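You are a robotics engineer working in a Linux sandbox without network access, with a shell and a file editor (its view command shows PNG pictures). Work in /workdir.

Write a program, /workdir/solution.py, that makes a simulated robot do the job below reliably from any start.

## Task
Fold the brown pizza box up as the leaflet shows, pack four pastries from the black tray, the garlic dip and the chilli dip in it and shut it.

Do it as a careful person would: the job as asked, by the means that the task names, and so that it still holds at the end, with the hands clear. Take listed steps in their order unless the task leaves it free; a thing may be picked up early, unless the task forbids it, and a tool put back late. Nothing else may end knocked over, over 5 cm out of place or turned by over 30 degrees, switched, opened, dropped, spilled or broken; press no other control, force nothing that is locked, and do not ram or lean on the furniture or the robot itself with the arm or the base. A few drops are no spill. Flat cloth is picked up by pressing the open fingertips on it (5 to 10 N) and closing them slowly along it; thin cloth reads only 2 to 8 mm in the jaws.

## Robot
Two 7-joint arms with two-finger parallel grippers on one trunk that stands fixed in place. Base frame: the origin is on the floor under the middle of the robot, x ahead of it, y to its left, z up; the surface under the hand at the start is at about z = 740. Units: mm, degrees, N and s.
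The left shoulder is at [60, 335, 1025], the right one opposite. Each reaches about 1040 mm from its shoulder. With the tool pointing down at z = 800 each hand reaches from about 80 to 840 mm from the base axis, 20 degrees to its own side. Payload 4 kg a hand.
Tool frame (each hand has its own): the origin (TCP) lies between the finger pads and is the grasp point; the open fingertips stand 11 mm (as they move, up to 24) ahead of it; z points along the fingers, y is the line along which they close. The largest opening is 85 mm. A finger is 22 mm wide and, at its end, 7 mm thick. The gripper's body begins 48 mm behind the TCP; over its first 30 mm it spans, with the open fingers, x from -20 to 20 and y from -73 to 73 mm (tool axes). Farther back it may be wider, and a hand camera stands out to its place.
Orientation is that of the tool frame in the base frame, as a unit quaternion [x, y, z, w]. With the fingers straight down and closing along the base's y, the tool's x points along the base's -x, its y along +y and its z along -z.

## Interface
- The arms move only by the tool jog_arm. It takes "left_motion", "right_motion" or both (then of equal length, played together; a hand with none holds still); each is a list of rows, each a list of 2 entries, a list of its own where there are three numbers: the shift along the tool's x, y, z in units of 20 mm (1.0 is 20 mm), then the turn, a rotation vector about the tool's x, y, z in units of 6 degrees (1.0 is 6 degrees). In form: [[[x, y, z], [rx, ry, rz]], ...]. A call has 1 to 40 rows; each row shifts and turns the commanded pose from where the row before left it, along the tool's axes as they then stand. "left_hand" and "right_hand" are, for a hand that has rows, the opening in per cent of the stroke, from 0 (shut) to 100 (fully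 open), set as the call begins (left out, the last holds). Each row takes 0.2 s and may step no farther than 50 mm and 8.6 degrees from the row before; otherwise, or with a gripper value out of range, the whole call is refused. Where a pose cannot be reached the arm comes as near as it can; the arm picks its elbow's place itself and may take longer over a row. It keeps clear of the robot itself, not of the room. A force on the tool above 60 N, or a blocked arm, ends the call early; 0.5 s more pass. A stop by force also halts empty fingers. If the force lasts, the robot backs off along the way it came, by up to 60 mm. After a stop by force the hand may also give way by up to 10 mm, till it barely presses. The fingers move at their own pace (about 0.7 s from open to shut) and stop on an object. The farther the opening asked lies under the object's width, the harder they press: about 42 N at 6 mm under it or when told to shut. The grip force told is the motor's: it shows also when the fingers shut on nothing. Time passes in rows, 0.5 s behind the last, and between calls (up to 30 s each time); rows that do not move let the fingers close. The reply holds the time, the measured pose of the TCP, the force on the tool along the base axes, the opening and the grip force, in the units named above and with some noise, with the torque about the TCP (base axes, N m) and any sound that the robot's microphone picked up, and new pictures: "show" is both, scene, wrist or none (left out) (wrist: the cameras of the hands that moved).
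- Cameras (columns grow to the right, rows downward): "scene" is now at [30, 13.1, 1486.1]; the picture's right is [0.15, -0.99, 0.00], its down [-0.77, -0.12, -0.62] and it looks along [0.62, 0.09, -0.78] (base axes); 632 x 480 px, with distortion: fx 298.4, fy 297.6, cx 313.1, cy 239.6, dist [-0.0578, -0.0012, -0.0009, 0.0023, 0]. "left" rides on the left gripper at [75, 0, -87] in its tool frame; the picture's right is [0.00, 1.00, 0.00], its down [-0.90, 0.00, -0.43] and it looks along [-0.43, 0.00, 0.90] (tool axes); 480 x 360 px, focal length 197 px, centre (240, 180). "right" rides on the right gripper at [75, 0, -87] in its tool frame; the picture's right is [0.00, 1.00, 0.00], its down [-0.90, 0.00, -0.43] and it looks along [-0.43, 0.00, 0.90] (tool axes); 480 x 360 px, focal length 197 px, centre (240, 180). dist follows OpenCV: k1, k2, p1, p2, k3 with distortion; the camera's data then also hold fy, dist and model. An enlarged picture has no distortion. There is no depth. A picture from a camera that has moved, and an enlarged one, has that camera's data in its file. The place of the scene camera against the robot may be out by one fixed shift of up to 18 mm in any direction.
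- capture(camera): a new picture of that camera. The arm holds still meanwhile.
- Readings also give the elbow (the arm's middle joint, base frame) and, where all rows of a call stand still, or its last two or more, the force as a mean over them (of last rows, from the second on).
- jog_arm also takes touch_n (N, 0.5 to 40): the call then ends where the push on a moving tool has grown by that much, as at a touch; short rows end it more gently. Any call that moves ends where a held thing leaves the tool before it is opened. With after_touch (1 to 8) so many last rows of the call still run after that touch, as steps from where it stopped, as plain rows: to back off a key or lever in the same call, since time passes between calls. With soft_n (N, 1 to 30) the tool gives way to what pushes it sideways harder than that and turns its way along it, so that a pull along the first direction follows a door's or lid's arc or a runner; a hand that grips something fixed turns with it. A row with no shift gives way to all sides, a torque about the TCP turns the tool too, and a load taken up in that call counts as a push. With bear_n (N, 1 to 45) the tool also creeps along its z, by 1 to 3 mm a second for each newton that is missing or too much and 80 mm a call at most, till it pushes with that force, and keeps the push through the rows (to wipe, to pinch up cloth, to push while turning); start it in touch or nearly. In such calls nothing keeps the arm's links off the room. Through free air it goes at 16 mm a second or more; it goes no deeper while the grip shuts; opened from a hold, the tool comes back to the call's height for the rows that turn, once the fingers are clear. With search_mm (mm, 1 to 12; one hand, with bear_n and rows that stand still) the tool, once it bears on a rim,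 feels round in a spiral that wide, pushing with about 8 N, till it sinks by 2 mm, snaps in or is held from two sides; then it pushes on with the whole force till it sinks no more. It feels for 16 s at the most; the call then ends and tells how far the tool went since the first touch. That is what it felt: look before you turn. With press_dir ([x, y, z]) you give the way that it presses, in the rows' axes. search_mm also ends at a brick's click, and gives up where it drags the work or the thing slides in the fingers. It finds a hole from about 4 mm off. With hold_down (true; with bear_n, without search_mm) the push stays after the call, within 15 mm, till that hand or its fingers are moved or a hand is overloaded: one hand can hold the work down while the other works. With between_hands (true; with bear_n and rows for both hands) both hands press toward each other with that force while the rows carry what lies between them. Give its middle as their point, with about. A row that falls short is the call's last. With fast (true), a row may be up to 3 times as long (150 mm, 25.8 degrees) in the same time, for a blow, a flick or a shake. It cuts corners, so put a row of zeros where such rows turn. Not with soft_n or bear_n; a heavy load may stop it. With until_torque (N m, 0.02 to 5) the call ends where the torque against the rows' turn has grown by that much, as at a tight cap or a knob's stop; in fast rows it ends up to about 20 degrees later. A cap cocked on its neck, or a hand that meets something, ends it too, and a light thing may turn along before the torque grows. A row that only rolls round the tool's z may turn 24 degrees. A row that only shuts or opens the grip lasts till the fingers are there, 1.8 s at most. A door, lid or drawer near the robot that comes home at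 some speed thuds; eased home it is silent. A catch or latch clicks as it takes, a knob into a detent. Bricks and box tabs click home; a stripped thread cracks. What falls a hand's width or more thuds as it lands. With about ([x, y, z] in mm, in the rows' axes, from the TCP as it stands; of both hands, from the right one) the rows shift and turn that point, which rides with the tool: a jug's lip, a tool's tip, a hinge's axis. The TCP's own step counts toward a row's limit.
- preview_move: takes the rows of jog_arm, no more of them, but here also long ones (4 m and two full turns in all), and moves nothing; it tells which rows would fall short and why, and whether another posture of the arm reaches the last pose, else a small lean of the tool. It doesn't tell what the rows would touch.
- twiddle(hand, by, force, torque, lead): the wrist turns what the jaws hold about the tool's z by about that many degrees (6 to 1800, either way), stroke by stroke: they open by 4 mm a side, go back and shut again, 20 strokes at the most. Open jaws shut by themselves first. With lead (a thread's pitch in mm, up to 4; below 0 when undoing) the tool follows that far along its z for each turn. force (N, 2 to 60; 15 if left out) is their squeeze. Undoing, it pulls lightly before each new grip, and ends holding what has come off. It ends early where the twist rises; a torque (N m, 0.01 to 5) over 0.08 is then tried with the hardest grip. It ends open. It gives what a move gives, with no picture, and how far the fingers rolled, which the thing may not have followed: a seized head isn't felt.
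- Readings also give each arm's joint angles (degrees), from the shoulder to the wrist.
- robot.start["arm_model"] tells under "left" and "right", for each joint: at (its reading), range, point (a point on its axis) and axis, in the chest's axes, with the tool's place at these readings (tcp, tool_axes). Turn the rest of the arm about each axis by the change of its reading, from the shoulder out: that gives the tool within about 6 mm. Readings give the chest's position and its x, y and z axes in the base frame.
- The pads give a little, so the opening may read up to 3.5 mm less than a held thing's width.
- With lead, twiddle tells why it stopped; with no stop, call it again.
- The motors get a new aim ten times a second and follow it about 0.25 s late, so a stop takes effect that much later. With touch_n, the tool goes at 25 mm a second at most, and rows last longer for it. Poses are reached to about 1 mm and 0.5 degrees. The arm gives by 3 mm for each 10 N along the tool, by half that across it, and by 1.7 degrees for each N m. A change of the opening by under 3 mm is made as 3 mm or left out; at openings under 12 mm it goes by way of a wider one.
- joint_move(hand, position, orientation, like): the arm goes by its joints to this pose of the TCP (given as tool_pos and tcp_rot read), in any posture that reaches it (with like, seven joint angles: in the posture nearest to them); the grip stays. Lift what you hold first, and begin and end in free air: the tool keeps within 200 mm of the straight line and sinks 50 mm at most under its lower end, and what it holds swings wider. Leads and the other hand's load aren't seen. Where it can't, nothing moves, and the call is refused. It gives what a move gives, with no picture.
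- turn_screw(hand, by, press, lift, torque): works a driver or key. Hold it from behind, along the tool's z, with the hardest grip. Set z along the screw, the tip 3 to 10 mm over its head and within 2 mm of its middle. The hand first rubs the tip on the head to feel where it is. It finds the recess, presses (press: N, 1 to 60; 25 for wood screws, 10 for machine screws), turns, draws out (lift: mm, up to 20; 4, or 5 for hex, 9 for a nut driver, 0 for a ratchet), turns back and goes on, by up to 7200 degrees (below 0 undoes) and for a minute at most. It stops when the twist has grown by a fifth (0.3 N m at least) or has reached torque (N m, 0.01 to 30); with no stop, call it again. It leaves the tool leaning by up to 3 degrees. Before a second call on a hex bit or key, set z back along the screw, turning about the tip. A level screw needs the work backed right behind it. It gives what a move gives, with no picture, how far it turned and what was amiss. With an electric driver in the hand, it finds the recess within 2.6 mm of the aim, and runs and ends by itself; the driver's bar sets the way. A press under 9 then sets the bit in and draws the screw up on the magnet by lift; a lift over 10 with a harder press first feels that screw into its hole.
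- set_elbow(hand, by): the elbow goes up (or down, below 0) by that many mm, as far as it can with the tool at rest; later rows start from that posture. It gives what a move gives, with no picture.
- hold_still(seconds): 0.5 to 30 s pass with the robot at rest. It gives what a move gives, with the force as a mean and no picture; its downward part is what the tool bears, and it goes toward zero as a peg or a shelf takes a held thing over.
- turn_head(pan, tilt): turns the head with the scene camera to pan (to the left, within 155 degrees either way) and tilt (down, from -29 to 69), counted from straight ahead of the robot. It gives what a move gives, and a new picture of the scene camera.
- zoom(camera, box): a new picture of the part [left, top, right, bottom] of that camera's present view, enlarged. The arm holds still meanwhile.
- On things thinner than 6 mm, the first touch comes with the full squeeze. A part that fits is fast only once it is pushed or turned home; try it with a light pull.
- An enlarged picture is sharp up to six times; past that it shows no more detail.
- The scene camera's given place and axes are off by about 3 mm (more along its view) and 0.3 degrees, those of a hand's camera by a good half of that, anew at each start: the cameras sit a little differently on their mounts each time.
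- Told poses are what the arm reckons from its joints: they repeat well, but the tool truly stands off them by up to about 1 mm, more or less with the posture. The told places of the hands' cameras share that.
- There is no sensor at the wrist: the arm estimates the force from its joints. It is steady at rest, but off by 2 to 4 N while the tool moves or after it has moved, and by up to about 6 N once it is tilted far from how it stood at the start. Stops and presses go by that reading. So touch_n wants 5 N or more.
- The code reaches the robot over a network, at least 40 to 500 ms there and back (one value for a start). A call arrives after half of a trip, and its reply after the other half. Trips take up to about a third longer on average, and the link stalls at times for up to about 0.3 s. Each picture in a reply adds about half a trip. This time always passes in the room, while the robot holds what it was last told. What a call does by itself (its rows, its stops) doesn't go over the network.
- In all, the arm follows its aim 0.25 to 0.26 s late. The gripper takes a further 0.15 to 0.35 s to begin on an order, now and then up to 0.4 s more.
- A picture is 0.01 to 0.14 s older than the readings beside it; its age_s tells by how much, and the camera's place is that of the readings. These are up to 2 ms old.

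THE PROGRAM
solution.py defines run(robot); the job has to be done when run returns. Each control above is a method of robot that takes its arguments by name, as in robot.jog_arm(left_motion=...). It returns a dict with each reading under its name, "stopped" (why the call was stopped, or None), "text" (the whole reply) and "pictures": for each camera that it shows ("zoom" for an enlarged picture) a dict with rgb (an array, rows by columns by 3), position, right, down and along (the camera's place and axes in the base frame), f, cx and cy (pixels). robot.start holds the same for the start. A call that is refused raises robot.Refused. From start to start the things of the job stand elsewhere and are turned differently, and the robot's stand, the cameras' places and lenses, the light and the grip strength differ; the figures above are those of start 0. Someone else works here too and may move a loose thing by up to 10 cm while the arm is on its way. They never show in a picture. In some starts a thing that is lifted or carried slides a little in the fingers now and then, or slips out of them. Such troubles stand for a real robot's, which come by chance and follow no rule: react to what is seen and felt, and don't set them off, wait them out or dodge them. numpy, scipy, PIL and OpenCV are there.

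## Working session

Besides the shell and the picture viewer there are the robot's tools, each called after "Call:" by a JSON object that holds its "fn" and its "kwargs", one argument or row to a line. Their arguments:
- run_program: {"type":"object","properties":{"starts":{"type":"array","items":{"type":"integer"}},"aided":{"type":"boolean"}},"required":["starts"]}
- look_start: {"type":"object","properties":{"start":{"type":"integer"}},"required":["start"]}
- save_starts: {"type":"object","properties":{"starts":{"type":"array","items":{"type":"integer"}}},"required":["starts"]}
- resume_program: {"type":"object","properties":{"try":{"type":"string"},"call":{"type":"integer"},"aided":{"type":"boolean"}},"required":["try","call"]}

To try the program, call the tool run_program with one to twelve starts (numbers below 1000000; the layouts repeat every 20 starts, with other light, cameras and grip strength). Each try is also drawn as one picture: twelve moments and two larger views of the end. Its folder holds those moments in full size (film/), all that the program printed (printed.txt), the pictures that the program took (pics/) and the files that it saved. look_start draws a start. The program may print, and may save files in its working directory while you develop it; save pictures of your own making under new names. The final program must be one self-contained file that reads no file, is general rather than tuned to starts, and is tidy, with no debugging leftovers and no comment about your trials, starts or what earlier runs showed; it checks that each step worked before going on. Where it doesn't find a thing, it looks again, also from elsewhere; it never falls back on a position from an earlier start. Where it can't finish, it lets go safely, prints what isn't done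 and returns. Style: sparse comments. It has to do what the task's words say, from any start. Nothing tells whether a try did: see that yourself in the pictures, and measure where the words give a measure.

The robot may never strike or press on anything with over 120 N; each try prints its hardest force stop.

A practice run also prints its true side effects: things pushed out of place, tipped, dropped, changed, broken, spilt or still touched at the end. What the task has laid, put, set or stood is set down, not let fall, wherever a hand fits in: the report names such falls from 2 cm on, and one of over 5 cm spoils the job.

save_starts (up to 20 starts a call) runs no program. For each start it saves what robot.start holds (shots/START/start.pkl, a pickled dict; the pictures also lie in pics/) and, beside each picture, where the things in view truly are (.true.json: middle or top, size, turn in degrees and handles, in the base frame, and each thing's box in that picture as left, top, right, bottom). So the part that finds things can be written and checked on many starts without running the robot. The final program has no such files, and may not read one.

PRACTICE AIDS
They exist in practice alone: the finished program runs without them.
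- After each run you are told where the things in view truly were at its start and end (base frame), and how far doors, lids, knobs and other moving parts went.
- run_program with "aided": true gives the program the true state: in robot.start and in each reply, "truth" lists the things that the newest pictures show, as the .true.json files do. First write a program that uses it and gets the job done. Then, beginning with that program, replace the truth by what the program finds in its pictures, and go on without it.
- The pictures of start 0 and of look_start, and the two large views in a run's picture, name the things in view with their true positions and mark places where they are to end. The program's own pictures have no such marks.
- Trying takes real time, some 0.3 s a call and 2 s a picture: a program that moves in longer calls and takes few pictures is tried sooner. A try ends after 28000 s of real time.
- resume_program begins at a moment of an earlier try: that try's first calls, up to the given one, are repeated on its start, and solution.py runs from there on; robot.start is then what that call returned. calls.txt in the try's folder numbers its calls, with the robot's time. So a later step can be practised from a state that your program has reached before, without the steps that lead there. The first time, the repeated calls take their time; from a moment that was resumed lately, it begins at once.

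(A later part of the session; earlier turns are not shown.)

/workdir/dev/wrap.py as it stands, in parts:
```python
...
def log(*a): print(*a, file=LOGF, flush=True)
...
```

```bash
cd /workdir && sed -n 720,960p src/d_job.py
```

```text
                covered = fingers(thing, turn, width + more)
                over_rim = (abs(self.room.clearance(covered[:, None]) + 5) < 11).any()
                tool = within_reach(hand, pose((*thing[:2], TABLE + 8 + 5 * over_rim), turn, at=tips(width) * Z), 50)
                room = min(gap(covered, others), self.room_for(tool, width + more) + 2)
                worth = min(4, room) - 3 * endways - .1 * over_rim + .01 * more - .002 * abs(turn - azimuth)
                grips.append((worth, tool, width + more, width))
        return max(grips, key=lambda grip: grip[0])[1:]

    def grip_lightly(self, hand, kind, tool, opening, width):
        """Closes in one go to a little under the thing's width, which squeezes a pastry by about 4 N."""
        arms = self.arms
        arms.move(hand, np.r_[tool[:2], arms.aim[hand][2], tool[3:]], drawn_back(tool, 45), width=opening)
        arms.move(hand, drawn_back(tool, 30), tool, step=10, **({} if self.lost is None else {'touch_n': 7}))
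        arms.grip(hand, width - (5.5 if kind == 'pastry' else 4.5))
        arms.taken_at[hand] = tool[2]
        if arms.squeeze(hand) < .8:
            raise Trouble('nothing is between the fingers')

    def set_down(self, hand, tool, opening):
        self.arms.move(hand, shift(tool, 8 * Z), touch_n=8)
        self.arms.taken_at.pop(hand)
        self.arms.move(hand, shift(tool, 3 * Z), tool)
        self.arms.grip(hand, opening)
        self.arms.move(hand, drawn_back(tool, 25), step=20)

    def way_to_roll(self, hand, kind, thing, others):
        """The hand's azimuth for rolling a thing where it lies, or None if there is no room for that."""
        if (self.room.clearance(thing[None]) > 58 and gap(thing[None, :2], others) > 58
                and self.edge + 55 < thing[0] < self.edge + 270):
            turn = wrap(thing[2], 180) if kind == 'pastry' else thing[2]
            for azimuth in turnable(hand, (turn - 90, turn + 90)):
                poses = [rolling(kind, thing, azimuth, lean, 13) for lean in (-35, 10, 52)]
                if all(268 < wrist_reach(hand, tool) < 705 and self.room_for(tool, 82) > 8 for tool in poses):
                    return azimuth
        return None

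    def roll(self, hand, kind, thing, azimuth):
        """Turns a fallen thing onto its next face."""
        heights = (13, 19) if kind == 'pastry' else (13.5, 22)
        before, after = heights[::-1] if thing[3] == ON_SIDE else heights
        width, held = breadth(kind, thing, True), functools.partial(rolling, kind, thing, azimuth)
        self.travel(hand, held(0, 70))
        self.grip_lightly(hand, kind, held(-35, before), width + 16, width)
        self.arms.move(hand, held(-35, 31), held(52, 31), step=8, turn=6)
        self.set_down(hand, held(52, after), width + 14)
        self.arms.move(hand, drawn_back(held(52, after), 60), held(0, 70))

    def free_spot(self, hand, kind, thing, others):
        """Where to lay a thing to grip it again: on its tray if it is upright there, else where it can be rolled."""
        def worth(spot):
            body = np.vstack([fingers(spot, spot[2], 16), fingers(spot, spot[2] + 90, 46)])
            around = np.vstack([body, fingers(spot, spot[2], 48), fingers(spot, spot[2] + 90, 74)])
            return min(6, gap(around, others)) - max(0, 12 + self.room.clearance(body[:, None]).max())
        if thing[3] == UPRIGHT and self.room.clearance(thing[None]) < 0:
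            spots = [thing + V(*offset, 0, 0) for offset in itertools.product(span(90, 3), repeat=2)]
            spot = max(spots, key=lambda spot: worth(spot) - .03 * norm(spot - thing))
            if worth(spot) > 2:
                return spot
        spots = [V(x, y, 0, thing[3]) for x in self.edge + np.arange(75, 255, 15) for y in span(555, 15)]
        for spot in sorted(spots, key=lambda spot: norm(spot[:2] - thing[:2])):
            if all(self.way_to_roll(hand, kind, spot + V(x, y, 0, 0), others) is not None
                   for x, y in ((-10, -10), (10, 10), (-10, 10), (10, -10))):
                return spot
        raise Trouble(f'there is no room to turn the {kind} over')

    def ground(self, spot):
        """The point of the table, the tray or the box's floor at this spot."""
        point = V(*spot[:2], TABLE)
        return point + Z * (CARD if self.in_box(spot) else 3.5 * (self.room.clearance(point[None]) < 0))

    def placing(self, thing, tool, spot, azimuth):
        """The pose at this azimuth that puts a thing, gripped at the pose `tool`, on this spot."""
        turn = rot(Z, azimuth - tool[3])
        return np.r_[self.ground(spot) + turn @ (tool[:3] - self.ground(thing)), azimuth, turn[:2, :2] @ tool[4:]]

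    def take(self, hand, kind, thing, azimuth):
        """Grips a thing, after moving it clear or turning it upright if need be. Gives where it lay and the grip."""
        others = []
        for _ in range(9):
            tool, opening, _ = self.best_grip(hand, kind, thing, azimuth, others)
            back = 18 * (self.room_for(tool, opening) > 20)
            self.travel(hand, shift(tool, rot(Z, tool[3]) @ V(-back, 0, 50)), width=opening, show='wrist')
            view, fallen = self.wrist_view(hand), self.lost is not None or thing[3] != UPRIGHT
            seen = self.outside(kind, view, thing, (130, 130), 1., fallen)
            if not seen:
                raise Trouble(f'the {kind} is not where it was seen')
            before, thing = thing, seen[0]
            others = [(name, other) for name in KINDS for other in find(name, view, *thing[:2, None] + span(130, 1.))
                      if norm(other[:2] - thing[:2]) > 28]
            if norm(thing[:2] - before[:2]) > 12:
                continue
            tool, opening, width = self.best_grip(hand, kind, thing, azimuth, others)
            if thing[3] == UPRIGHT and width == breadth(kind, thing):
                self.grip_lightly(hand, kind, tool, opening, width)
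                return thing, tool
            way = None if thing[3] == UPRIGHT else self.way_to_roll(hand, kind, thing, others)
            if thing[3] != UPRIGHT:
                self.lost = thing
            if way is not None:
                self.roll(hand, kind, thing, way)
                continue
            spot = self.free_spot(hand, kind, thing, others)
            ends = turnable(hand, tool[3] + spot[2] - thing[2] + V(0, 180))
            place = self.placing(thing, tool, spot, min(ends, key=lambda end: abs(end - tool[3])))
            self.grip_lightly(hand, kind, tool, opening, width)
            self.arms.rise(hand, 33, step=12)
            self.travel(hand, shift(place, 33 * Z), step=25)
            self.set_down(hand, place, width + 10)
            thing = V(*spot[:2], thing[2] + place[3] - tool[3], thing[3])
        raise Trouble(f'the {kind} cannot be gripped')

    def carry_to_wall(self, hand, place):
        """Carries a thing low over the table, round the lid if need be, to the wall nearest to its place."""
        start, (x, y, _) = self.arms.aim[hand], self.box.local(place[:3])
        end = corners(self.angles, family('lid'))[:, 1].min() - 85
        along = self.box.local(start[:3])[1]
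        gates = ([(x, 132, place[3])] if along > 0 else
                 [(150, end, self.box.yaw)] * int(along < end) + [(150, y, self.box.yaw)])
        way = [start] + [shift(self.placing(start, start, self.box.point(x, y), turn), 3 * Z) for x, y, turn in gates]
        way = [within_reach(hand, mark) for a, b in zip(way, way[1:]) for mark in np.linspace(a, b, 9)[1:]]
        if all(self.room_for(mark, 44, 34) > 3 and wrist_reach(hand, mark) < 712 for mark in way):
            self.arms.move(hand, *way, step=30)

    def filled(self, hand, slot):
        """Whether the hand's camera sees the thing in its place."""
        spot = self.box.point(*slot[1:3])
        for height in (45, 40):
            self.arms.rise(hand, height, show='wrist')
            things = find(slot[0], self.wrist_view(hand), *spot[:2, None] + span(70, 1.), fallen=height == 40)
            if any(norm(thing[:2] - spot[:2]) < 16 for thing in things):
                return True
        return False

    def pack(self, slot):
        kind, x, y, azimuth = slot
        if self.retry:
            self.aside()
            self.locate(['back'])
        thing = next((things[0] for things in self.looks(kind) if things), None)
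        if thing is None:
            raise Trouble(f'no {kind} was found')
        hand = self.hand_for(thing)
        try:
            thing, tool = self.take(hand, kind, thing, self.box.yaw + self.box.front * azimuth * (hand == self.hands[0]))

            def in_slot():
                return self.placing(thing, tool, self.box.point(x, y), self.box.yaw + self.box.front * azimuth)
            self.arms.rise(hand, 33, step=12)
            self.carry_to_wall(hand, in_slot())
            self.locate(['back'])
            self.travel(hand, shift(in_slot(), 62 * Z), step=25)
            if self.arms.squeeze(hand) < .5:
                raise Trouble(f'the {kind} has slipped out')
            self.set_down(hand, in_slot(), breadth(kind, thing) + 7)
            if not self.filled(hand, slot):
                raise Trouble(f'the {kind} is not in its place in the box')
        except Trouble:
            self.lost = self.arms.aim[hand]
            raise
        self.packed.append(slot)
        self.lost = None

    def shut(self):
        """One hand closes the lid and backs the box; the other stops the box in front, then tucks the flap in."""
        arms, (front, back) = self.arms, self.hands

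        def jaws(y, z, lean):
            return self.box.pose((0, y, z), 0, (0, -lean), (0, -42.5, tips(85)))

        def pushing(angle):
            radius, off = np.interp(angle, (0, 30, 63), (75, 70, 60)), np.interp(angle, (0, 42), (6, 1.3))
            return jaws(-81.5 + radius * sin(angle) - off * cos(angle), 52.3 + radius * cos(angle) + off * sin(angle), 48)

        def embracing(angle):
            lean = 90 - angle + np.degrees(np.arcsin((1.3 + 34.3 * sin(angle) - 2 * cos(angle)) / 85))
            return jaws(-83.5 + 85 * cos(lean), 18 + 85 * sin(lean), lean)

        def nail(y, z, lean=18):
            return self.box.pose((0, y, z), 90, (0, lean), (-11, 0, tips(0)))
        self.travel(back, np.r_[self.box.point(0, -400, 160), self.box.yaw, 0, 0], width=85)
        self.travel(front, nail(109, 115, 30), width=0)
        self.locate(['back'])
        self.measure(family('back'), {'back': np.arange(15, 72, 1.5), 'lid': np.arange(0, 70 if self.retry else 9, 3.)})
        R, t = folded(self.angles)['lid']
        _, end_y, end_z = R @ V(0, -285.5, 0) + t
        low = min(end_z - 28, 127)
        arms.move(back, jaws(end_y - 90, low + 20, 48))
        arms.move(front, nail(109, 115, 30), nail(99, 35, 30))
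        arms.move(front, nail(84, 35, 30), step=6)
        arms.move(back, jaws(end_y - 40, low, 48))
        arms.move(back, jaws(end_y + 10, low, 48), jaws(max(end_y + 10, -181), 127, 48), step=12)
        arms.move(back, *[pushing(angle) for angle in np.linspace(0, 56, 8)], embracing(63), embracing(67), step=12)
        arms.move(front, nail(112, 45, 30), nail(118, 105, 25), step=12)
        arms.move(front, nail(95, 105), nail(75, 92), nail(58, 84), step=6)
        arms.go({front: [nail(59, 73), nail(61, 62)], back: [embracing(74), embracing(82)]}, step=4, turn=2)
        arms.move(back, embracing(86), step=4, turn=2)
        arms.move(front, nail(85, 66), step=5)
        arms.move(front, nail(120, 130))
        arms.move(back, embracing(90), arms.pressing(back, embracing(90), -6 * Z), step=3, turn=2)
        arms.move(back, shift(embracing(90), self.box.vec(0, -6, 6)), shift(embracing(90), self.box.vec(0, -20, 30)), step=5)
        arms.rise(back, 80)
        self.angles.update({'back': 90, 'lid': 90, 'flap': 88, 'far back ear': 90, 'near back ear': 90})
        self.aside()
        self.locate(['lid'])
        self.measure(family('lid'), {'lid': np.arange(10, 100.)})
        self.demand('lid', 80, 80)

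    def steps(self):
        return [('find the blank', self.survey), ('fold the far side', self.far_side), ('fold the near side', self.near_side),
                ('fold the ears', self.ears), ('fold the front wall', self.front_wall),
                ('lock the tabs', self.lock_front),
                ('raise the back wall', self.back_wall), ('crease the lid', self.lay_on_lid),
                *[(f'fold the {name}', functools.partial(self.lid_panel, name)) for name in ('near wing', 'far wing', 'flap')],
                ('stand the box up', self.stand_up),
                *[(f'pack a {slot[0]}', functools.partial(self.pack, slot)) for slot in SLOTS], ('shut the lid', self.shut)]

    def attempt(self, step, tries=4):
        """Does a step, again if need be; gives what went wrong in the end, or None."""
        for number in range(tries):
            self.retry, self.last_try = number > 0, number == tries - 1
            try:
                return step()
            except (Trouble, self.arms.robot.Refused) as trouble:
                problem = str(trouble)
                self.arms.let_go()
        return problem


def run(robot):
    job = Job(robot)
    steps = job.steps()
    for done, (name, step) in enumerate(steps):
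        problem = job.attempt(step)
        if problem:
            print(f"Could not {name}: {problem}. Not done: {'; '.join(name for name, _ in steps[done:])}.")
            return
    print('The box is folded, packed and shut.')
```

```bash
cd /workdir && cat dev/ser.py && cat dev/q2.py && for r in 049 050 051; do echo == $r; python3 dev/ser.py $r | cut -c1-400; done; ls runs | tail -40
```

```text
import sys,glob,re,shutil
import numpy as np
for d in sorted(glob.glob(f'/workdir/runs/{sys.argv[1]}_*')):
    print(d[-12:]); shutil.rmtree(d+'/pics',ignore_errors=True)
    for l in open(d+'/log.txt'):
        if l.startswith('SERIES'):
            head,rest=re.match(r'SERIES (\(.*?\) \d+) (.*)',l).groups(); reps=rest.split(); first=[float(x) for x in re.findall(r'([\d.]+)/([\d.]+)',reps[0])[-1]]
            out=''
            for r in reps:
                v=[(float(a),float(b)) for a,b in re.findall(r'([\d.]+)/([\d.]+)',r)]
                odd='!' in r or any(abs(a-first[0])>1.3 or abs(b-first[1])>2.1 for a,b in v)
                out+=f' {r} ' if odd and out.count(',')<2 else 'x' if odd else '.'
            print(' ',head,reps[0],out,reps[-1])

def run(robot):
    job = Job(robot); job.survey(); arms = job.arms
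    used, plan = [], [(54, 36.3, 32), (54, 35.5, 32), (54, 35, 31.5), (54, 34.4, 31), (62, 43.6, 39), (62, 42.8, 39)]
    outside = job.outside
    job.outside = lambda *a: [t for t in outside(*a) if all(norm(t[:2] - u[:2]) > 25 for u in used)]
    def probe(hand, tool, opening, width):
        seq = plan.pop(0); used.append(tool)
        arms.move(hand, shift(tool, 45 * Z), width=seq[0])
        arms.move(hand, shift(tool, 30 * Z), tool, step=10)
        along, across = orient(*tool[3:])[:, 0], orient(*tool[3:])[:, 1]
        out = []
        for k in range(12):
            arms.move(hand, shift(tool, across * (1.2, 0, -1.2, 0)[k % 4]), width=seq[0])
            s = ''
            for w in seq[1:]:
                t0 = arms.read['t']
                arms.grip(hand, w, 1)
                s += f"{arms.width(hand):.1f}/{arms.squeeze(hand):.0f}@{arms.read['t'] - t0:.1f}>"
            out.append(s[:-1])
        log('SERIES', seq, *out)
        arms.grip(hand, seq[0], 1)
        arms.rise(hand, 80)
        raise Trouble('done')
    job.grip_lightly = probe
    for k in range(6):
        with contextlib.suppress(Trouble):
            job.pack(SLOTS[k])
== 049
049_start100
  (30.5,) 771 31.6/3,31.6/3,31.6/3 .......... 31.6/4,31.6/4,31.6/4
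  (29.5,) 771 30.8/5,30.8/5,30.8/5 ..... 30.8/4,32.0/1,30.0/2 xxxx 30.4/2,30.4/2,30.4/2
  (28.5,) 776 28.3/9,30.4/4,29.2/18  28.3/9,30.4/4,29.2/18 xxxxxxxxx 27.2/3,27.2/2,27.2/3
  (27,) 776 29.6/8,29.6/8,29.6/7 .......... 29.6/7,29.6/8,29.6/8
049_start102
  (30.5,) 776 31.6/4,31.6/4,31.6/3 .......... 31.6/4,31.6/4,31.6/4
  (29.5,) 771 30.8/4,30.8/5,30.8/5 .......... 31.2/4,31.2/4,31.2/4
  (28.5,) 771 30.4/5,30.4/6,30.4/6 . 28.9/1!,28.9/1,28.9/1 xxxxxxxx 28.9/0,28.9/1,28.9/1
== 050
050_start100
  (30.5,) 771 31.6/3,31.6/3 .................... 31.6/3,31.6/4
  (30.5,) 771 31.6/4,31.6/5 ............ 30.0/11,30.8/1  34.1/1!,31.2/1 xxxxxx 28.3/22,31.6/1
  (30.5,) 776 31.6/3,31.6/4 .................... 31.6/4,31.6/4
  (30.5,) 776 31.6/4,31.6/4 .................... 31.6/4,31.6/4
050_start102
  (30.5,) 776 31.6/4,31.6/4 ....... 30.4/1!,30.4/1  30.8/1,30.4/0 xxxxxxxxxxx 30.8/0,30.8/1
  (30.5,) 771 30.8/4,31.2/5 .... 31.2/1!,31.2/1  31.2/1,31.2/0 xxxxxxxxxxxxxx 30.4/1,30.4/1
  (30.5,) 771 31.6/3,31.6/4 ........ 31.2/0!,31.2/1  31.2/0,31.2/0 xxxxxxxxxx 30.4/0,30.8/1
  (30.5,) 776 31.6/4,31.6/4 ........ 30.4/0!,30.4/1  30.8/1,30.8/0 xxxxxxxxxx 30.8/1,30.8/0
/050_start38
  (30.5,) 776 31.9/4,31.9/4 .................... 32.4/4,32.4/4
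  (30.5,) 771 32.4/3,32.4/4 ......... 27.6/19!,31.7/3 ... 31.7/1!,31.7/2 .x..x. 31.7/2,31.7/2
  (30.5,) 771 31.9/5,31.9/4 ............ 32.4/3,29.5/0 .... 31.9/4!,31.7/3 .. 31.7/3,31.7/3
  (30.5,) 771 31.9/4,31.9/4 ........ 31.9/5!,31.9/4 ....... 32.9/3,31.2/1 ... 32.4/4,32.4/4
== 051
051_start100
  (27.5,) 771 29.6/6,30.0/7 ............... 29.2/8!,29.2/8 .... 30.0/6,30.0/6
  (26,) 771 28.9/10,28.9/10 ....... 28.9/10!,28.9/10  28.9/10!,28.9/10 xxx..x..... 28.9/10,28.9/9
  (27.5,) 776 30.0/6,30.4/6 .................... 29.6/8,29.6/8
  (28.5,) 776 30.4/6,30.4/6 . 29.6/7,32.0/13 ........ 27.9/10,29.6/5 ....x.... 30.0/4,30.0/4
051_start102
  (27.5,) 776 29.6/8,29.6/7 ..... 27.7/6!,27.7/6  28.5/3,28.5/4 xxxxxxxxxxxxx 28.5/4,28.5/4
  (26,) 771 27.3/3!,27.3/4  27.3/3!,27.3/4 . 25.7/5,25.7/6 ........xxxxxxxxx 26.5/1,26.5/2
  (27.5,) 771 23.8/23,28.1/0  23.8/23,28.1/0 .......... 26.5/2,26.5/2 ........ 28.5/1,28.5/0
  (28.5,) 776 30.0/6,30.0/6 . 32.4/0,28.9/1  28.9/1,28.9/1 xxxxxxxxxxxxxxxxx 28.5/1,28.5/1
053_start209
054_start209
055_start202
056_start202
057_start208
058_start208
059_start210
059_start211
059_start212
059_start213
059_start214
059_start215
059_start216
059_start217
059_start218
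059_start219
060_start210
061_start213
062_start213
063_start213
064_start213
065_start213
066_start210
067_start215
068_start215
069_start215
070_start215
071_start220
071_start221
071_start222
071_start223
071_start224
071_start225
071_start226
071_start227
071_start228
071_start229
072_start220
073_start220
074_start227
```

```bash
cd /workdir && for r in 040 041 042 043 045 048; do for d in runs/${r}_*; do echo == $d; grep -h SERIES $d/log.txt | cut -c1-330; done; done | head -90
```

```text
== runs/040_start100
SERIES 36 5  29.2/27 31.6/0 31.6/1 31.6/1 31.6/0 31.6/1 [-2.1 -0.7 -1.3]
SERIES 36 5  30.0/3 30.0/2 30.0/2 30.0/2 30.0/3 30.0/2 [-1.3 -0.8  0.2]
SERIES 36 5  31.2/1 31.2/1 31.2/1 31.2/1 31.2/1 31.2/1 [-2.  -0.1 -1.8]
SERIES 36 5  31.2/1 31.6/1 31.6/1 31.6/0 31.6/0 31.6/0 [-1.9  0.1 -1.2]
SERIES 36 5  29.6/3 30.0/2 30.0/3 30.0/2 30.0/2 30.0/2 [-2.8  0.6 -1.2]
SERIES 36 5  31.2/0 31.2/0 31.2/0 31.2/0 31.2/0 31.2/0 [-3.3 -0.2 -1.9]
SERIES 36 4  32.4/0 32.4/0 32.4/0 32.4/0 32.4/0 32.4/0 [-3.3 -0.2 -1.9]
SERIES 36 4  32.4/0 32.4/0 32.4/0 32.4/0 32.4/0 32.4/0 [-3.3 -0.1 -2. ]
SERIES 36 4  32.4/0 32.4/0 32.4/0 32.4/0 32.4/0 32.4/0 [-3.2  0.  -1.9]
SERIES 36 4  32.4/0 32.4/0 32.4/0 32.4/0 32.4/0 32.4/0 [-3.3  0.  -2. ]
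SERIES 36 4  32.4/0 32.4/0 32.4/0 32.4/0 32.4/0 32.4/0 [-3.3  0.  -1.9]
SERIES 36 4  32.4/0 32.4/0 32.4/0 32.4/0 32.4/0 32.4/0 [-3.2  0.  -1.9]
SERIES 36 3  33.1/0 33.1/0 33.1/0 33.1/0 33.1/0 33.1/0 [-3.3 -0.1 -1.9]
SERIES 36 3  33.1/0 33.1/0 33.1/0 33.1/0 33.1/0 33.1/0 [-3.3 -0.2 -2. ]
SERIES 36 3  33.1/0 33.1/0 33.1/0 33.1/0 33.1/0 33.1/0 [-3.3 -0.1 -2. ]
SERIES 36 3  33.1/0 33.1/0 33.1/0 33.1/0 33.1/0 33.1/0 [-3.2 -0.1 -2. ]
SERIES 36 3  33.1/0 33.1/0 33.1/0 33.1/0 33.1/0 33.1/0 [-3.2 -0.1 -1.9]
SERIES 36 3  33.1/0 33.1/0 33.1/0 33.1/0 33.1/0 33.1/0 [-3.3  0.  -2. ]
SERIES 44 6  42.0/14 42.0/14 42.0/14 42.0/14 42.0/14 42.0/14 [-0.6 -1.  -1.6]
SERIES 44 6  42.0/14 42.0/15 42.0/15 42.0/14 42.0/14 42.0/14 [-0.8 -1.   1.9]
SERIES 44 6  42.0/13 42.0/15 42.0/14 42.0/14 42.0/14 42.0/14 [0.6 0.9 0.1]
SERIES 44 6  42.0/14 42.0/14 42.0/14 42.0/14 42.0/15 42.0/15 [-1.5 -1.4  1.9]
SERIES 44 4.5  42.4/10 42.4/9 42.4/9 42.4/9 42.4/9 42.4/10 [-0.7  0.6  0.1]
SERIES 44 4.5  42.8/8 42.8/8 42.8/8 42.8/8 42.8/8 42.8/8 [-0.8  0.6  0.6]
SERIES 44 4.5  42.8/7 42.8/8 42.8/8 42.8/7 42.8/8 42.8/7 [-0.2 -0.9 -0.3]
SERIES 44 4.5  42.4/10 42.4/10 42.4/10 42.4/10 42.4/10 42.4/10 [-0.2 -1.  -0.1]
SERIES 44 3  42.8/5 42.8/5 42.8/5 42.8/5 42.8/6 42.8/6 [-0.2 -1.  -0.3]
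SERIES 44 3  43.2/4 43.2/4 43.2/4 43.2/5 43.2/5 43.2/4 [-0.2 -1.   0.1]
SERIES 44 3  51.2/0 42.4/4 42.4/3 42.4/3 42.4/3 42.4/4 [-1.1  0.  -0.5]
SERIES 44 3  42.4/3 42.4/3 42.4/4 42.4/3 42.4/4 42.4/4 [-1.   0.  -0.2]
SERIES 44 6  42.4/13 42.4/13 42.4/13 42.4/13 42.4/13 42.4/13 [0.9 0.1 1. ]
SERIES 44 6  42.0/14 42.0/14 42.0/14 42.0/14 42.0/14 42.0/14 [1. 0. 0.]
SERIES 44 6  42.0/14 42.0/14 42.0/14 42.0/14 42.0/14 42.0/14 [0.9 0.1 2.5]
SERIES 44 6  42.0/14 42.0/14 42.0/14 42.0/14 42.0/14 42.0/14 [0.6 0.3 0.5]
SERIES 44 4.5  42.4/10 42.4/10 42.4/10 42.4/10 42.4/10 42.4/10 [0.  0.3 2.4]
SERIES 44 4.5  42.8/8 42.8/8 42.8/8 42.8/8 42.8/8 42.8/8 [-0.2  0.8  1. ]
SERIES 44 4.5  42.8/7 42.8/7 42.8/8 42.8/8 42.8/8 42.8/8 [ 0.3  0.1 -0.6]
SERIES 44 4.5  42.4/10 42.4/10 42.4/10 42.4/10 42.4/10 42.4/10 [0.1 0.3 2.8]
SERIES 44 3  41.2/0 41.2/0 41.2/0 41.2/0 41.2/0 41.2/0 [-0.7 -0.3 -0.8]
SERIES 44 3  41.2/0 41.2/0 41.2/0 41.2/0 41.2/0 41.2/0 [-1.   0.4 -0.1]
SERIES 44 3  41.2/0 41.2/0 41.2/0 41.2/0 41.2/0 41.2/0 [-0.2 -0.6 -0.8]
SERIES 44 3  41.2/0 41.2/0 41.2/0 41.2/0 41.2/0 41.2/0 [-0.5  0.3 -0.2]
== runs/040_start38
SERIES 36 5  32.9/3 32.9/3 32.9/3 32.9/3 32.9/3 32.9/3 [-1.3  0.   0.1]
SERIES 36 5  32.9/3 32.9/4 32.9/3 32.9/3 32.9/3 32.9/3 [-0.6  0.6  0.7]
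SERIES 36 5  32.9/3 32.9/3 32.9/4 32.9/3 32.9/3 32.9/3 [ 0.3 -0.5  0.8]
SERIES 36 5  32.9/3 32.9/4 32.9/3 32.9/3 32.9/3 32.9/4 [-0.4 -0.1  1.8]
SERIES 36 5  32.9/3 32.9/3 32.9/4 32.9/3 32.9/3 32.9/3 [0.5 0.  1.3]
SERIES 36 5  32.9/3 32.9/3 32.9/3 32.9/3 32.9/3 32.9/3 [ 0.2 -0.4  2.4]
SERIES 36 4  32.9/3 32.9/3 32.9/3 32.9/3 32.9/3 32.9/3 [-0.7  0.   1.2]
SERIES 36 4  32.9/3 32.9/3 32.9/3 32.9/3 32.9/3 32.9/3 [-0.5  0.5  1. ]
SERIES 36 4  32.9/3 32.9/3 32.9/3 32.9/3 32.9/3 32.9/4 [-0.7  0.7  0.5]
SERIES 36 4  32.9/3 32.9/3 32.9/3 32.9/3 32.9/3 32.9/3 [-0.4  0.6  1.8]
SERIES 36 4  32.9/3 32.9/3 32.9/3 32.9/3 32.9/3 32.9/3 [-1.3  0.9  0.8]
SERIES 36 4  32.9/3 32.9/3 32.9/3 32.9/3 32.9/3 32.9/3 [-0.5  0.3  0.8]
SERIES 36 3  33.6/2 33.6/2 33.6/2 33.6/2 33.6/2 33.6/3 [0.2 0.1 1.1]
SERIES 36 3  33.6/2 33.6/2 33.6/2 33.6/2 33.6/2 33.6/2 [ 0.   0.8 -0.3]
SERIES 36 3  31.2/22 34.1/1 34.1/0 34.1/1 34.1/1 34.1/1 [-1.2  0.4 -0.6]
SERIES 36 3  33.6/2 33.6/2 33.6/2 33.6/2 33.6/1 33.6/1 [-1.1  0.4  0.1]
SERIES 36 3  33.1/10 34.1/1 34.1/1 34.1/1 34.1/1 34.1/1 [0.4 1.5 0.8]
SERIES 36 3  33.6/2 33.6/1 33.6/2 33.6/1 33.6/1 33.6/2 [0.4 1.5 1.3]
SERIES 44 6  42.5/11 42.5/11 42.5/11 42.5/11 42.5/11 42.5/11 [ 0.2  1.9 -0.9]
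SERIES 44 6  42.5/11 42.5/11 42.5/11 42.5/11 42.5/12 42.5/11 [ 0.5  0.7 -0.8]
SERIES 44 6  42.5/12 42.5/12 42.5/11 42.5/11 42.5/11 42.5/11 [-0.1  0.5 -0.7]
SERIES 44 6  42.5/11 42.5/11 42.5/11 42.5/12 42.5/11 42.5/11 [1.4 1.8 2. ]
SERIES 44 4.5  42.5/7 42.5/7 42.5/7 42.5/7 42.5/7 42.5/7 [2.1 1.4 0.4]
SERIES 44 4.5  42.5/6 42.5/6 42.5/6 42.5/6 42.5/7 42.5/6 [1.9 1.5 0.3]
SERIES 44 4.5  42.5/6 42.5/6 42.5/6 42.5/7 42.5/6 42.5/6 [-0.7  0.7 -0.4]
SERIES 44 4.5  42.5/6 42.5/6 42.5/6 42.5/6 42.5/5 42.5/6 [-0.9  0.5 -0.8]
SERIES 44 3  42.7/5 42.7/4 42.7/4 42.7/4 42.7/4 42.7/4 [ 0.8  1.1 -1.2]
SERIES 44 3  42.7/3 42.7/4 42.7/3 42.7/3 42.7/4 42.7/4 [ 0.8  1.2 -1.3]
SERIES 44 3  42.7/3 42.7/3 42.7/3 42.7/3 42.7/3 42.7/3 [ 0.8  0.9 -1.4]
SERIES 44 3  42.7/3 42.7/3 42.7/3 42.7/3 42.7/3 42.7/3 [ 0.7  1.2 -1.5]
SERIES 44 6  42.5/12 42.5/11 42.5/11 42.5/12 42.5/11 42.5/11 [0.  0.  0.1]
SERIES 44 6  42.5/11 42.5/11 42.5/11 42.5/11 42.5/11 42.5/11 [ 0.  -0.2  0.2]
SERIES 44 6  42.5/11 42.5/11 42.5/11 42.5/12 42.5/12 42.5/12 [ 0.1 -0.1  0.3]
SERIES 44 6  42.5/11 42.5/11 42.5/12 42.5/11 42.5/12 42.5/12 [0.  0.  0.3]
SERIES 44 4.5  42.5/8 42.5/8 42.5/8 42.5/8 42.5/7 42.5/8 [ 0.  -0.2  0.5]
SERIES 44 4.5  42.7/6 42.7/6 42.7/6 42.7/6 42.7/6 42.7/7 [1.  1.3 0. ]
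SERIES 44 4.5  42.7/6 42.7/6 42.7/6 42.7/6 42.7/6 42.7/6 [ 0.8  1.5 -0.1]
SERIES 44 4.5  42.7/6 42.7/7 42.7/6 42.7/6 42.7/6 42.7/6 [ 0.8  0.2 -1. ]
SERIES 44 3  42.7/4 42.7/4 42.7/4 42.7/4 42.7/4 42.7/4 [0.  0.8 0. ]
SERIES 44 3  43.2/3 43.2/3 43.2/3 43.2/3 43.2/4 43.2/3 [ 0.   0.9 -0.5]
SERIES 44 3  43.2/3 43.2/3 43.2/3 43.2/3 43.2/4 43.2/3 [ 0.9  1.7 -1.9]
SERIES 44 3  43.2/3 43.2/3 43.2/3 43.2/3 43.2/3 43.2/4 [ 0.7  1.7 -0.9]
== runs/041_start38
SERIES 36 1.30:34.1/2 1.30:34.1/2 1.30:34.1/2 1.30:34.1/2 1.30:34.1/2 1.30:34.1/2 1.30:34.1/2 1.30:34.1/2 1.30:34.1/2 1.30:34.1/2 1.30:34.1/2 1.30:34.1/2 1.30:34.1/2 1.30:34.1/2 1.30:34.1/2 1.30:34.1/2 1.30:34.1/2 1.30:34.1/2 1.30:34.1/2 1.30:34.1/2 1.30:34.1/2 1.30:34.1/2 1.30:34.1/2 1.30:34.1/2 1.30:34.1/2 1.30:34.1/2
SERIES 36 1.30:33.6/2 1.30:33.6/2 1.30:33.6/2 1.30:33.6/2 1.30:33.6/2 1.30:33.6/2 1.30:33.6/2 1.30:33.6/2 1.30:33.6/2 1.30:33.6/2 1.30:33.6/2 1.30:33.6/2 1.30:33.6/2 1.30:33.6/2 1.30:33.6/2 1.30:33.6/2 1.30:33.6/2 1.30:33.6/2 1.30:33.6/2 1.30:33.6/2 1.30:33.6/2 1.30:33.6/2 1.30:33.6/2 1.30:33.6/2 1.30:33.6/2 1.30:33.6/2
SERIES 36 1.30:34.1/2 1.30:34.1/2 1.30:34.1/2 1.30:34.1/2 1.30:34.1/2 1.30:34.1/2 1.30:34.1/2 1.30:34.1/2 1.30:34.1/2 1.30:34.1/2 1.30:34.1/2 1.30:34.1/2 1.30:34.1/2 1.30:34.1/2 1.30:34.1/2 1.30:34.1/2 1.30:34.1/2 1.30:34.1/2 1.30:34.1/2 1.30:34.1/2 1.30:34.1/2 1.30:34.1/2 1.30:34.1/2 1.30:34.1/2 1.30:34.1/2 1.30:34.1/2
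```

```bash
cd /workdir && python3 - <<'E'
import glob,re
for r in ['041','042','043','044','045','047','048']:
    for d in sorted(glob.glob(f'runs/{r}_*')):
        print('==',d[5:])
        for l in open(d+'/log.txt'):
            if l.startswith('SERIES'):
                l=l.strip()[7:]
                toks=l.split()
                out=[];prev=None;n=0
                for t in toks:
                    t2=re.sub(r'@[\d.]+','',t); t2=re.sub(r'^\d\.\d\d:','',t2)
                    v=[(float(a),float(b)) for a,b in re.findall(r'([\d.]+)/([\d.]+)',t2)]
                    same=prev is not None and len(v)==len(prev) and v and '!' not in t2 and all(abs(a-c)<1 and abs(b-e)<1.5 for (a,b),(c,e) in zip(v,prev))
                    if same: out[-1]+='.'
                    else: out.append(t2); prev=v
                print('  ',' '.join(out)[:200])
E
```

```text
== 041_start38
   36 34.1/2.........................
   36 33.6/2.........................
   36 34.1/2.........................
   36 33.6/2.........................
   36 34.1/2.........................
   36 33.6/2.........................
   36 34.1/2.........................
== 042_start100
   (72, 33) 33.1/2.......... 32.4/17 33.1/0...
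   (54, 37.5, 33) 33.5/0... 32.0/4 32.0/2 33.1/1.. 31.6/2.. 32.8/1.. 27.9/16
   (54, 37.5, 32) 32.8/2 26.8/16 32.0/1.............
   (54, 35.5, 32) 36.0/1>32.0/4.. 36.0/1>32.0/2... 32.0/3 36.0/1>32.0/3. 32.0/2.. 36.0/1>32.0/3 32.0/3.
== 042_start38
   (72, 33) 34.1/2.......... 33.1/2....
   (54, 37.5, 33) 34.1/2. 31.7/19 33.6/2 32.9/8 33.6/2 31.7/15 33.1/2 34.1/2.......
   (54, 37.5, 32) 33.1/2..... 32.9/7 33.1/3........
   (54, 35.5, 32) 33.1/2.... 35.5/1>33.1/3. 32.9/3..... 35.5/1>32.9/3. 32.9/3
== 043_start100
   (54, 36.3, 32) 36.4/0>31.6/10 36.4/0>31.6/0..........
   (54, 35.5, 32) 35.6/0>32.4/2. 36.0/0>32.4/0... 35.2/0>31.2/2 35.6/0>32.4/1. 35.2/0>30.8/2. 35.6/0>32.4/1
   (54, 35, 31.5) 35.6/1>31.6/4.......... 35.2/1>32.0/2
   (54, 34.4, 31) 33.1/2>31.6/4 34.5/1>31.6/4.. 33.1/1>31.2/4 34.5/1>30.4/20 34.5/0>31.6/0.....
   (62, 43.6, 39) 43.9/0>42.4/10 43.6/0>42.4/12..........
   (62, 42.8, 39) 43.6/1>42.4/12...........
== 043_start102
   (54, 36.3, 32) 36.3/0>28.5/26 36.3/0>32.4/0..........
   (54, 35.5, 32) 35.5/0>32.8/0...........
   (54, 35, 31.5) 40.6/29>35.1/18 37.1/9>35.1/17. 37.4/8>34.7/20 36.3/11>33.5/6 35.9/3>31.6/25 35.5/3>29.2/28 35.1/0>31.2/0....
   (54, 34.4, 31) 34.7/1>31.2/4.. 35.1/1>31.6/0...... 33.9/0>31.2/0.
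   (62, 43.6, 39) 44.5/0>41.7/14 43.7/0>42.1/12..........
   (62, 42.8, 39) 43.3/0>42.1/14 43.3/1>42.1/11 43.3/0>42.1/14 43.3/0>42.1/10 43.3/0>42.1/13 43.3/0>42.1/11 43.3/0>41.7/13 43.3/1>42.1/11... 43.3/0>41.7/13
== 044_start38
   0 34.1/2 [ 0. 23. 12. 1. 7. 14. 10. 12. 16. 12. 35. 34. 34. 33. 34. 30. 32. 45.] 34.1/2
   1 33.6/1 [ 0. 8. 10. 28. 24. 1. 19. 8. 14. 12. 22. 32. 30. 31. 24. 25. 20. 12.] 33.6/2
== 045_start100
   34.8/0.5......... HELD[-0.7 0.3 14.6] tilt 0 z0=771
   35.2/0.4>32.0/2.6.........
   34.8/1.1..... 33.1/3.2 35.2/1.3.. HELD[ 0.3 0.5 22. ] tilt 0 z0=776
   35.2/0.9>32.0/3.6...... 34.5/0.7! T:stopped in row 1 (left hand): 34.8/0.0>32.0/0.0.
== 045_start102
   34.7/0.9...... 33.1/2.6 35.1/0.9. HELD[-2.4 0.1 19.5] tilt 0 z0=776
   34.3/0.7>31.2/4.2 34.7/0.4>32.4/2.7 35.1/0.1 T:stopped in row 1 (left hand): 34.7/0.0>32.0/0.6......
   35.1/0.3...... 33.1/1.6 35.1/0.3. HELD[-2.5 0.4 15.3] tilt 0 z0=771
   34.7/1.0>30.8/4.4 34.7/0.6 T:stopped in row 1 (left hand): 34.7/0.0>32.0/1.1.......
== 045_start38
   34.8/1.1. 33.6/1.7 34.8/0.7. 33.6/2.6 34.8/0.4.. 33.6/2.8 HELD[ 2. 0.4 19.2] tilt 0 z0=776
   34.8/0.5>32.9/2.3.........
   34.8/1.0......... HELD[ 0.9 0.3 14.6] tilt 0 z0=771
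   34.8/0.4>32.9/2.8.........
== 047_start100
   771 33.1/2h-0 T:nd): the held thing left 32.8/0h-24...........
   771 T:nd): the held thing left 32.8/1h-2............
   776 T:nd): the held thing left 32.8/2h-1.. T:nd): the held thing left T:nd): the held thing left 32.4/2h-1. 32.8/0h-1.....
   776 T:nd): the held thing left 32.4/1h-1............
   775 42.4/9h1.... 42.8/7h-1....
   775 42.8/8h-1.........
== 047_start102
   776 32.8/2h-0.. 31.6/3h0 33.1/2h-1... 31.6/3h-0 33.1/2h-0 32.0/3h-0. 32.8/1h1 32.4/3h1
   771 32.4/2h1. T:nd): the held thing left 32.8/0h-3..........
   771 32.4/2h-0...... T:nd): the held thing left 33.1/0h-2.....
   771 33.1/2h-1... 32.0/3h-1...... T:nd): the held thing left 33.1/0h-2.
   775 42.5/9h0.. 42.1/11h-0......
   775 42.1/11h-1...... 42.1/9h-1. 42.1/11h0
== 047_start38
   776 33.1/2h-1. T:nd): the held thing left 33.1/2h-1 T:nd): the held thing left T:nd): the held thing left 32.9/1h-1 T:nd): the held thing left 32.9/1h-2 28.1/14h-3 32.9/2h-1 T:nd): the held thing left
   771 33.6/2h-1.... T:nd): the held thing left 33.1/2h-1 T:nd): the held thing left 33.1/2h-0 T:nd): the held thing left 33.1/1h-1...
   771 33.6/2h-0. T:nd): the held thing left 33.1/2h-1 T:nd): the held thing left 33.6/2h-2. T:nd): the held thing left 33.6/2h-1. T:nd): the held thing left 33.1/2h-0 T:nd): the held thing left 33.1/2h-
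   775 42.5/7h0.........
   770 42.7/5h1.........
== 048_start100
   (35.6,) 776 42.0h13 40.0h21 39.6!h20 39.6h21 39.6h21 39.6h21 39.3h20 39.6h21 39.6h21 39.6h21 39.6h20 39.6h21 39.6h22 39.6h20
   (35.2, 32.1) 770 41.2>36.0/14h-6 38.0!>36.0/15h-2t4. 38.0!>36.0/15h-2t4. 38.0!>36.0/14h-2t4..... 37.6>36.0/16h-2t4 38.0>36.4/14h-2t5 38.0!>36.0/15h-2t4
== 048_start102
   (35.0,) 776 35.5h2 35.5h2 34.7h1 35.1h2 35.5h2 35.5h2 35.5h1 35.1h0 35.1h1 35.1h1 35.5h1 35.5h1 35.1h0 35.1h1
   (35.3,) 771 35.1h-0 35.1h-0 35.1h-1 35.5h-1 35.5h-1 35.5h-1 35.5h-2 35.5h-1 35.5h-3 35.9h-2 35.9h-2 35.1h1 35.1h1 35.1h1
   (35.6,) 771 35.9h-36 35.9h-36 35.9h-36 35.9h-36 35.9h-36 35.9h-36 35.9h-35 35.9h-36 35.9h-35 35.1h-0 35.5h-1 35.5h-2 35.5h-2 35.5h-2
   (35.2, 32.1) 771 35.9>32.0/4h-3. 35.5T 35.5>32.8/0h-5..........
== 048_start38
   (35.0,) 776 35.5h1 36.0h2 35.3h2 35.5h1 35.5h2 35.3h3 35.3h3 35.5h2 36.0h2 35.3h3 35.3h3 35.5h3 36.0h2 35.3h3
   (35.6,) 770 43.9h-2 43.2!h-1 43.2!h-1 43.2!h-1 43.2h-1 43.2h-1 43.2h-1 43.7h-1 43.7h-1 43.2h-2 43.2h-1 43.2h-1 43.2!h-1 43.2!h-1
   (35.2, 32.1) 776 35.5>32.9/2h-1.............
```

```bash
cd /workdir && ls dev && cat mk.sh && cat dev/wrap.py && cat dev/q1.py && ls dev/q*.py && grep -n "def tips" -A6 src/a_geom.py
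```

```text
aid.py
arm.py
core.py
dry.py
e1.py
earset.py
ed.py
edgeset.py
edj.py
kin.py
lib0.py
lidset.py
lying.py
m.py
panelset.py
peek.py
q1.py
q2.py
q3.py
q4.py
r1.py
rect.py
ser.py
short.py
slip.py
stages.py
stat.py
t_pastry.py
tr.py
trace.py
v.py
wrap.py
#!/bin/bash
# mk.sh final | mk.sh dev TRIES UNTIL [state.pkl]
cd /workdir; cat src/a_geom.py src/b_vision.py src/c_robot.py src/d_job.py > solution.py
if [ "$1" != final ]; then cat dev/wrap.py >> solution.py; echo "TRIES, UNTIL, RESUME = ${2:-3}, ${3:-99}, '$4'" >> solution.py; fi
python3 -m py_compile solution.py


import pickle, traceback, os
np.set_printoptions(precision=1, suppress=True, linewidth=200)
NM = dict(Rs='near side', Ls='far side', Rfe='near front ear', Lfe='far front ear', Rbe='near back ear', Lbe='far back ear', fw='front', wt='rim', iw='inner', bw='back', lid='lid', flap='flap', Rw='near wing', Lw='far wing')
TN = dict(Rs='right side', Ls='left side', Rfe='right front ear', Lfe='left front ear', Rbe='right back ear', Lbe='left back ear', fw='front wall', wt='wall top', iw='inner wall', bw='back wall', lid='lid', flap='lid flap', Rw='right lid wing', Lw='left lid wing')
N = [0]; LOGF = open('log.txt', 'w')
def log(*a): print(*a, file=LOGF, flush=True)
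def where(): return '>'.join(f'{f.name}:{f.lineno}' for f in traceback.extract_stack() if f.name in Job.__dict__ and f.name not in ('attempt', 'steps'))
_call = Arms.call
def call(self, control, **kw):
    r = _call(self, control, **kw); N[0] += 1
    extra = ' | '.join(l for l in r['text'].split('\n') if l.strip() and not l.startswith(('t:', 'left_', 'right_', 'chest', 'head', 'left joints allow', 'right joints allow')))[:240]
    hs = [h for h in HANDS if h + '_motion' in kw]
    log(f"#{N[0]} t={self.read['t']:.0f} {control} {where()}", *[f"{h[0]} p={self.aim[h]} lag={(self.measured(h) - self.aim[h])[:3]} F={V(*self.read[h + '_force'])} w={self.width(h)} g={self.squeeze(h)}" for h in hs], '>> ' + extra if extra and control != 'zoom' else '')
    return r
Arms.call = call
def truth(job):
    T = {t['name'].replace('brown pizza box', '').strip(): t for t in job.arms.read.get('truth') or []}
    if '' not in T: return ''
    b = T['']; flip = (lambda k: {'R': 'L', 'L': 'R'}.get(k[0], k[0]) + k[1:]) if job.box.front < 0 else (lambda k: k)
    return f"err={(job.box.centre - b['centre'])[:2]},{wrap(job.box.yaw - b['yaw'], 180):.1f} tilt={b['tilt']} " + ' '.join(f"{k}={T[TN[flip(k)]]['now']:.0f}" for k in NM if TN[flip(k)] in T and abs(T[TN[flip(k)]]['now']) > 2)
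_locate = Job.locate
def locate(self, unsure=()):
    m = _locate(self, unsure)
    log(f"   LOC {self.box.centre[:2]},{self.box.yaw:.1f} moved={m:.0f} score={match(self.view, self.box, self.angles, ALL):.2f}", truth(self)); return m
Job.locate = locate
def attempt(self, step, tries=3):
    def logged():
        try: step()
        except (Trouble, self.arms.robot.Refused) as e:
            tb = [f'{f.name}:{f.lineno}' for f in traceback.extract_tb(e.__traceback__)][1:]
            print(f'TROUBLE #{N[0]}', str(e)[:150], tb[:3]); log('TROUBLE', e, tb); raise
        finally:
            if self.box: log('   EST', ' '.join(f'{k}={self.angles[v]:.0f}' for k, v in NM.items() if v in self.angles), 'clicks', self.arms.clicks, 'edge', self.edge)
    return _attempt(self, logged, TRIES)
_attempt = Job.attempt; Job.attempt = attempt
KEEP = ('head', 'fix', 'box', 'edge', 'room', 'angles', 'overfold', 'packed')
def freeze(v): return (type(v).__name__, v.__dict__) if isinstance(v, (View, Frame, Room)) else (None, v)
def thaw(k, v):
    if not k: return v
    o = object.__new__(globals()[k]); o.__dict__.update(v); return o
def run(robot):
    first = 0
    if RESUME:
        robot.start['arm_model'] = pickle.load(open(RESUME, 'rb'))['model']
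        if 'left_tool_pos' not in robot.start: robot.start.update(robot.hold_still(seconds=.5))
    job = Job(robot)
    if RESUME:
        S = pickle.load(open(RESUME, 'rb')); first = S['step']; N[0] = S['n']; job.arms.aim = S['aim']; job.arms.clicks = S['clicks']
        for k in KEEP: setattr(job, k, thaw(*S[k]))
    for i, (name, step) in enumerate(job.steps()):
        if i < first: continue
        if i >= UNTIL: return
        pickle.dump(dict({k: freeze(getattr(job, k)) for k in KEEP}, step=i, n=N[0], aim=job.arms.aim, clicks=job.arms.clicks, model=robot.start['arm_model']), open(f'state{i}.pkl', 'wb'))
        log(f'=== {i} {name} from call {N[0]}')
        problem = job.attempt(step)
        if problem: print('FAILED', name, problem); return
    print('DONE', job.arms.read['t'])

def things(job, kind):
    return [t for t in job.arms.read.get('truth') or [] if t['name'] == kind]
def run(robot):
    job = Job(robot); job.survey()
    job.angles = {'back': 37, 'flap': 55, 'far wing': 95, 'near wing': 95}
    def loc(unsure=()):
        job.view = job.scene(job.box.point(0, -70), 310)
        for h in job.arms.taken_at:
            m = job.arms.measured(h); R = orient(*m[3:])
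            t = min((t for k in WIDTHS for t in things(job, k)), key=lambda t: norm(t['centre'] - m[:3]), default=None)
            if t:
                d = R.T @ (t['centre'] - m[:3]); log('HELD', t['name'], d, 'yaw', wrap(t['yaw'] - m[3], 180), 'tilt', t['tilt'], 'g', job.arms.squeeze(h))
        return 0
    job.locate = loc
    for slot in SLOTS:
        try:
            job.pack(slot)
        except Trouble as e:
            log('TROUBLE', e); print('#', N[0], slot[0], str(e)[:60])
            job.arms.let_go(); job.park()
            for y in (300, 0, -300): job.scene(V(500, y, TABLE), 330)
            job.packed.append(slot)
dev/q1.py
dev/q2.py
dev/q3.py
dev/q4.py
71:def tips(width):
72-    """How far the fingertips stand ahead of the TCP at this opening."""
73-    return np.sqrt(57.15 ** 2 - (width / 2 - 5) ** 2) - 32.6
74-
75-
76-def pose(point, azimuth, lean=(0, 0), at=(0, 0, tips(0))):
77-    """The pose that puts the tool's point `at` on `point`."""
```

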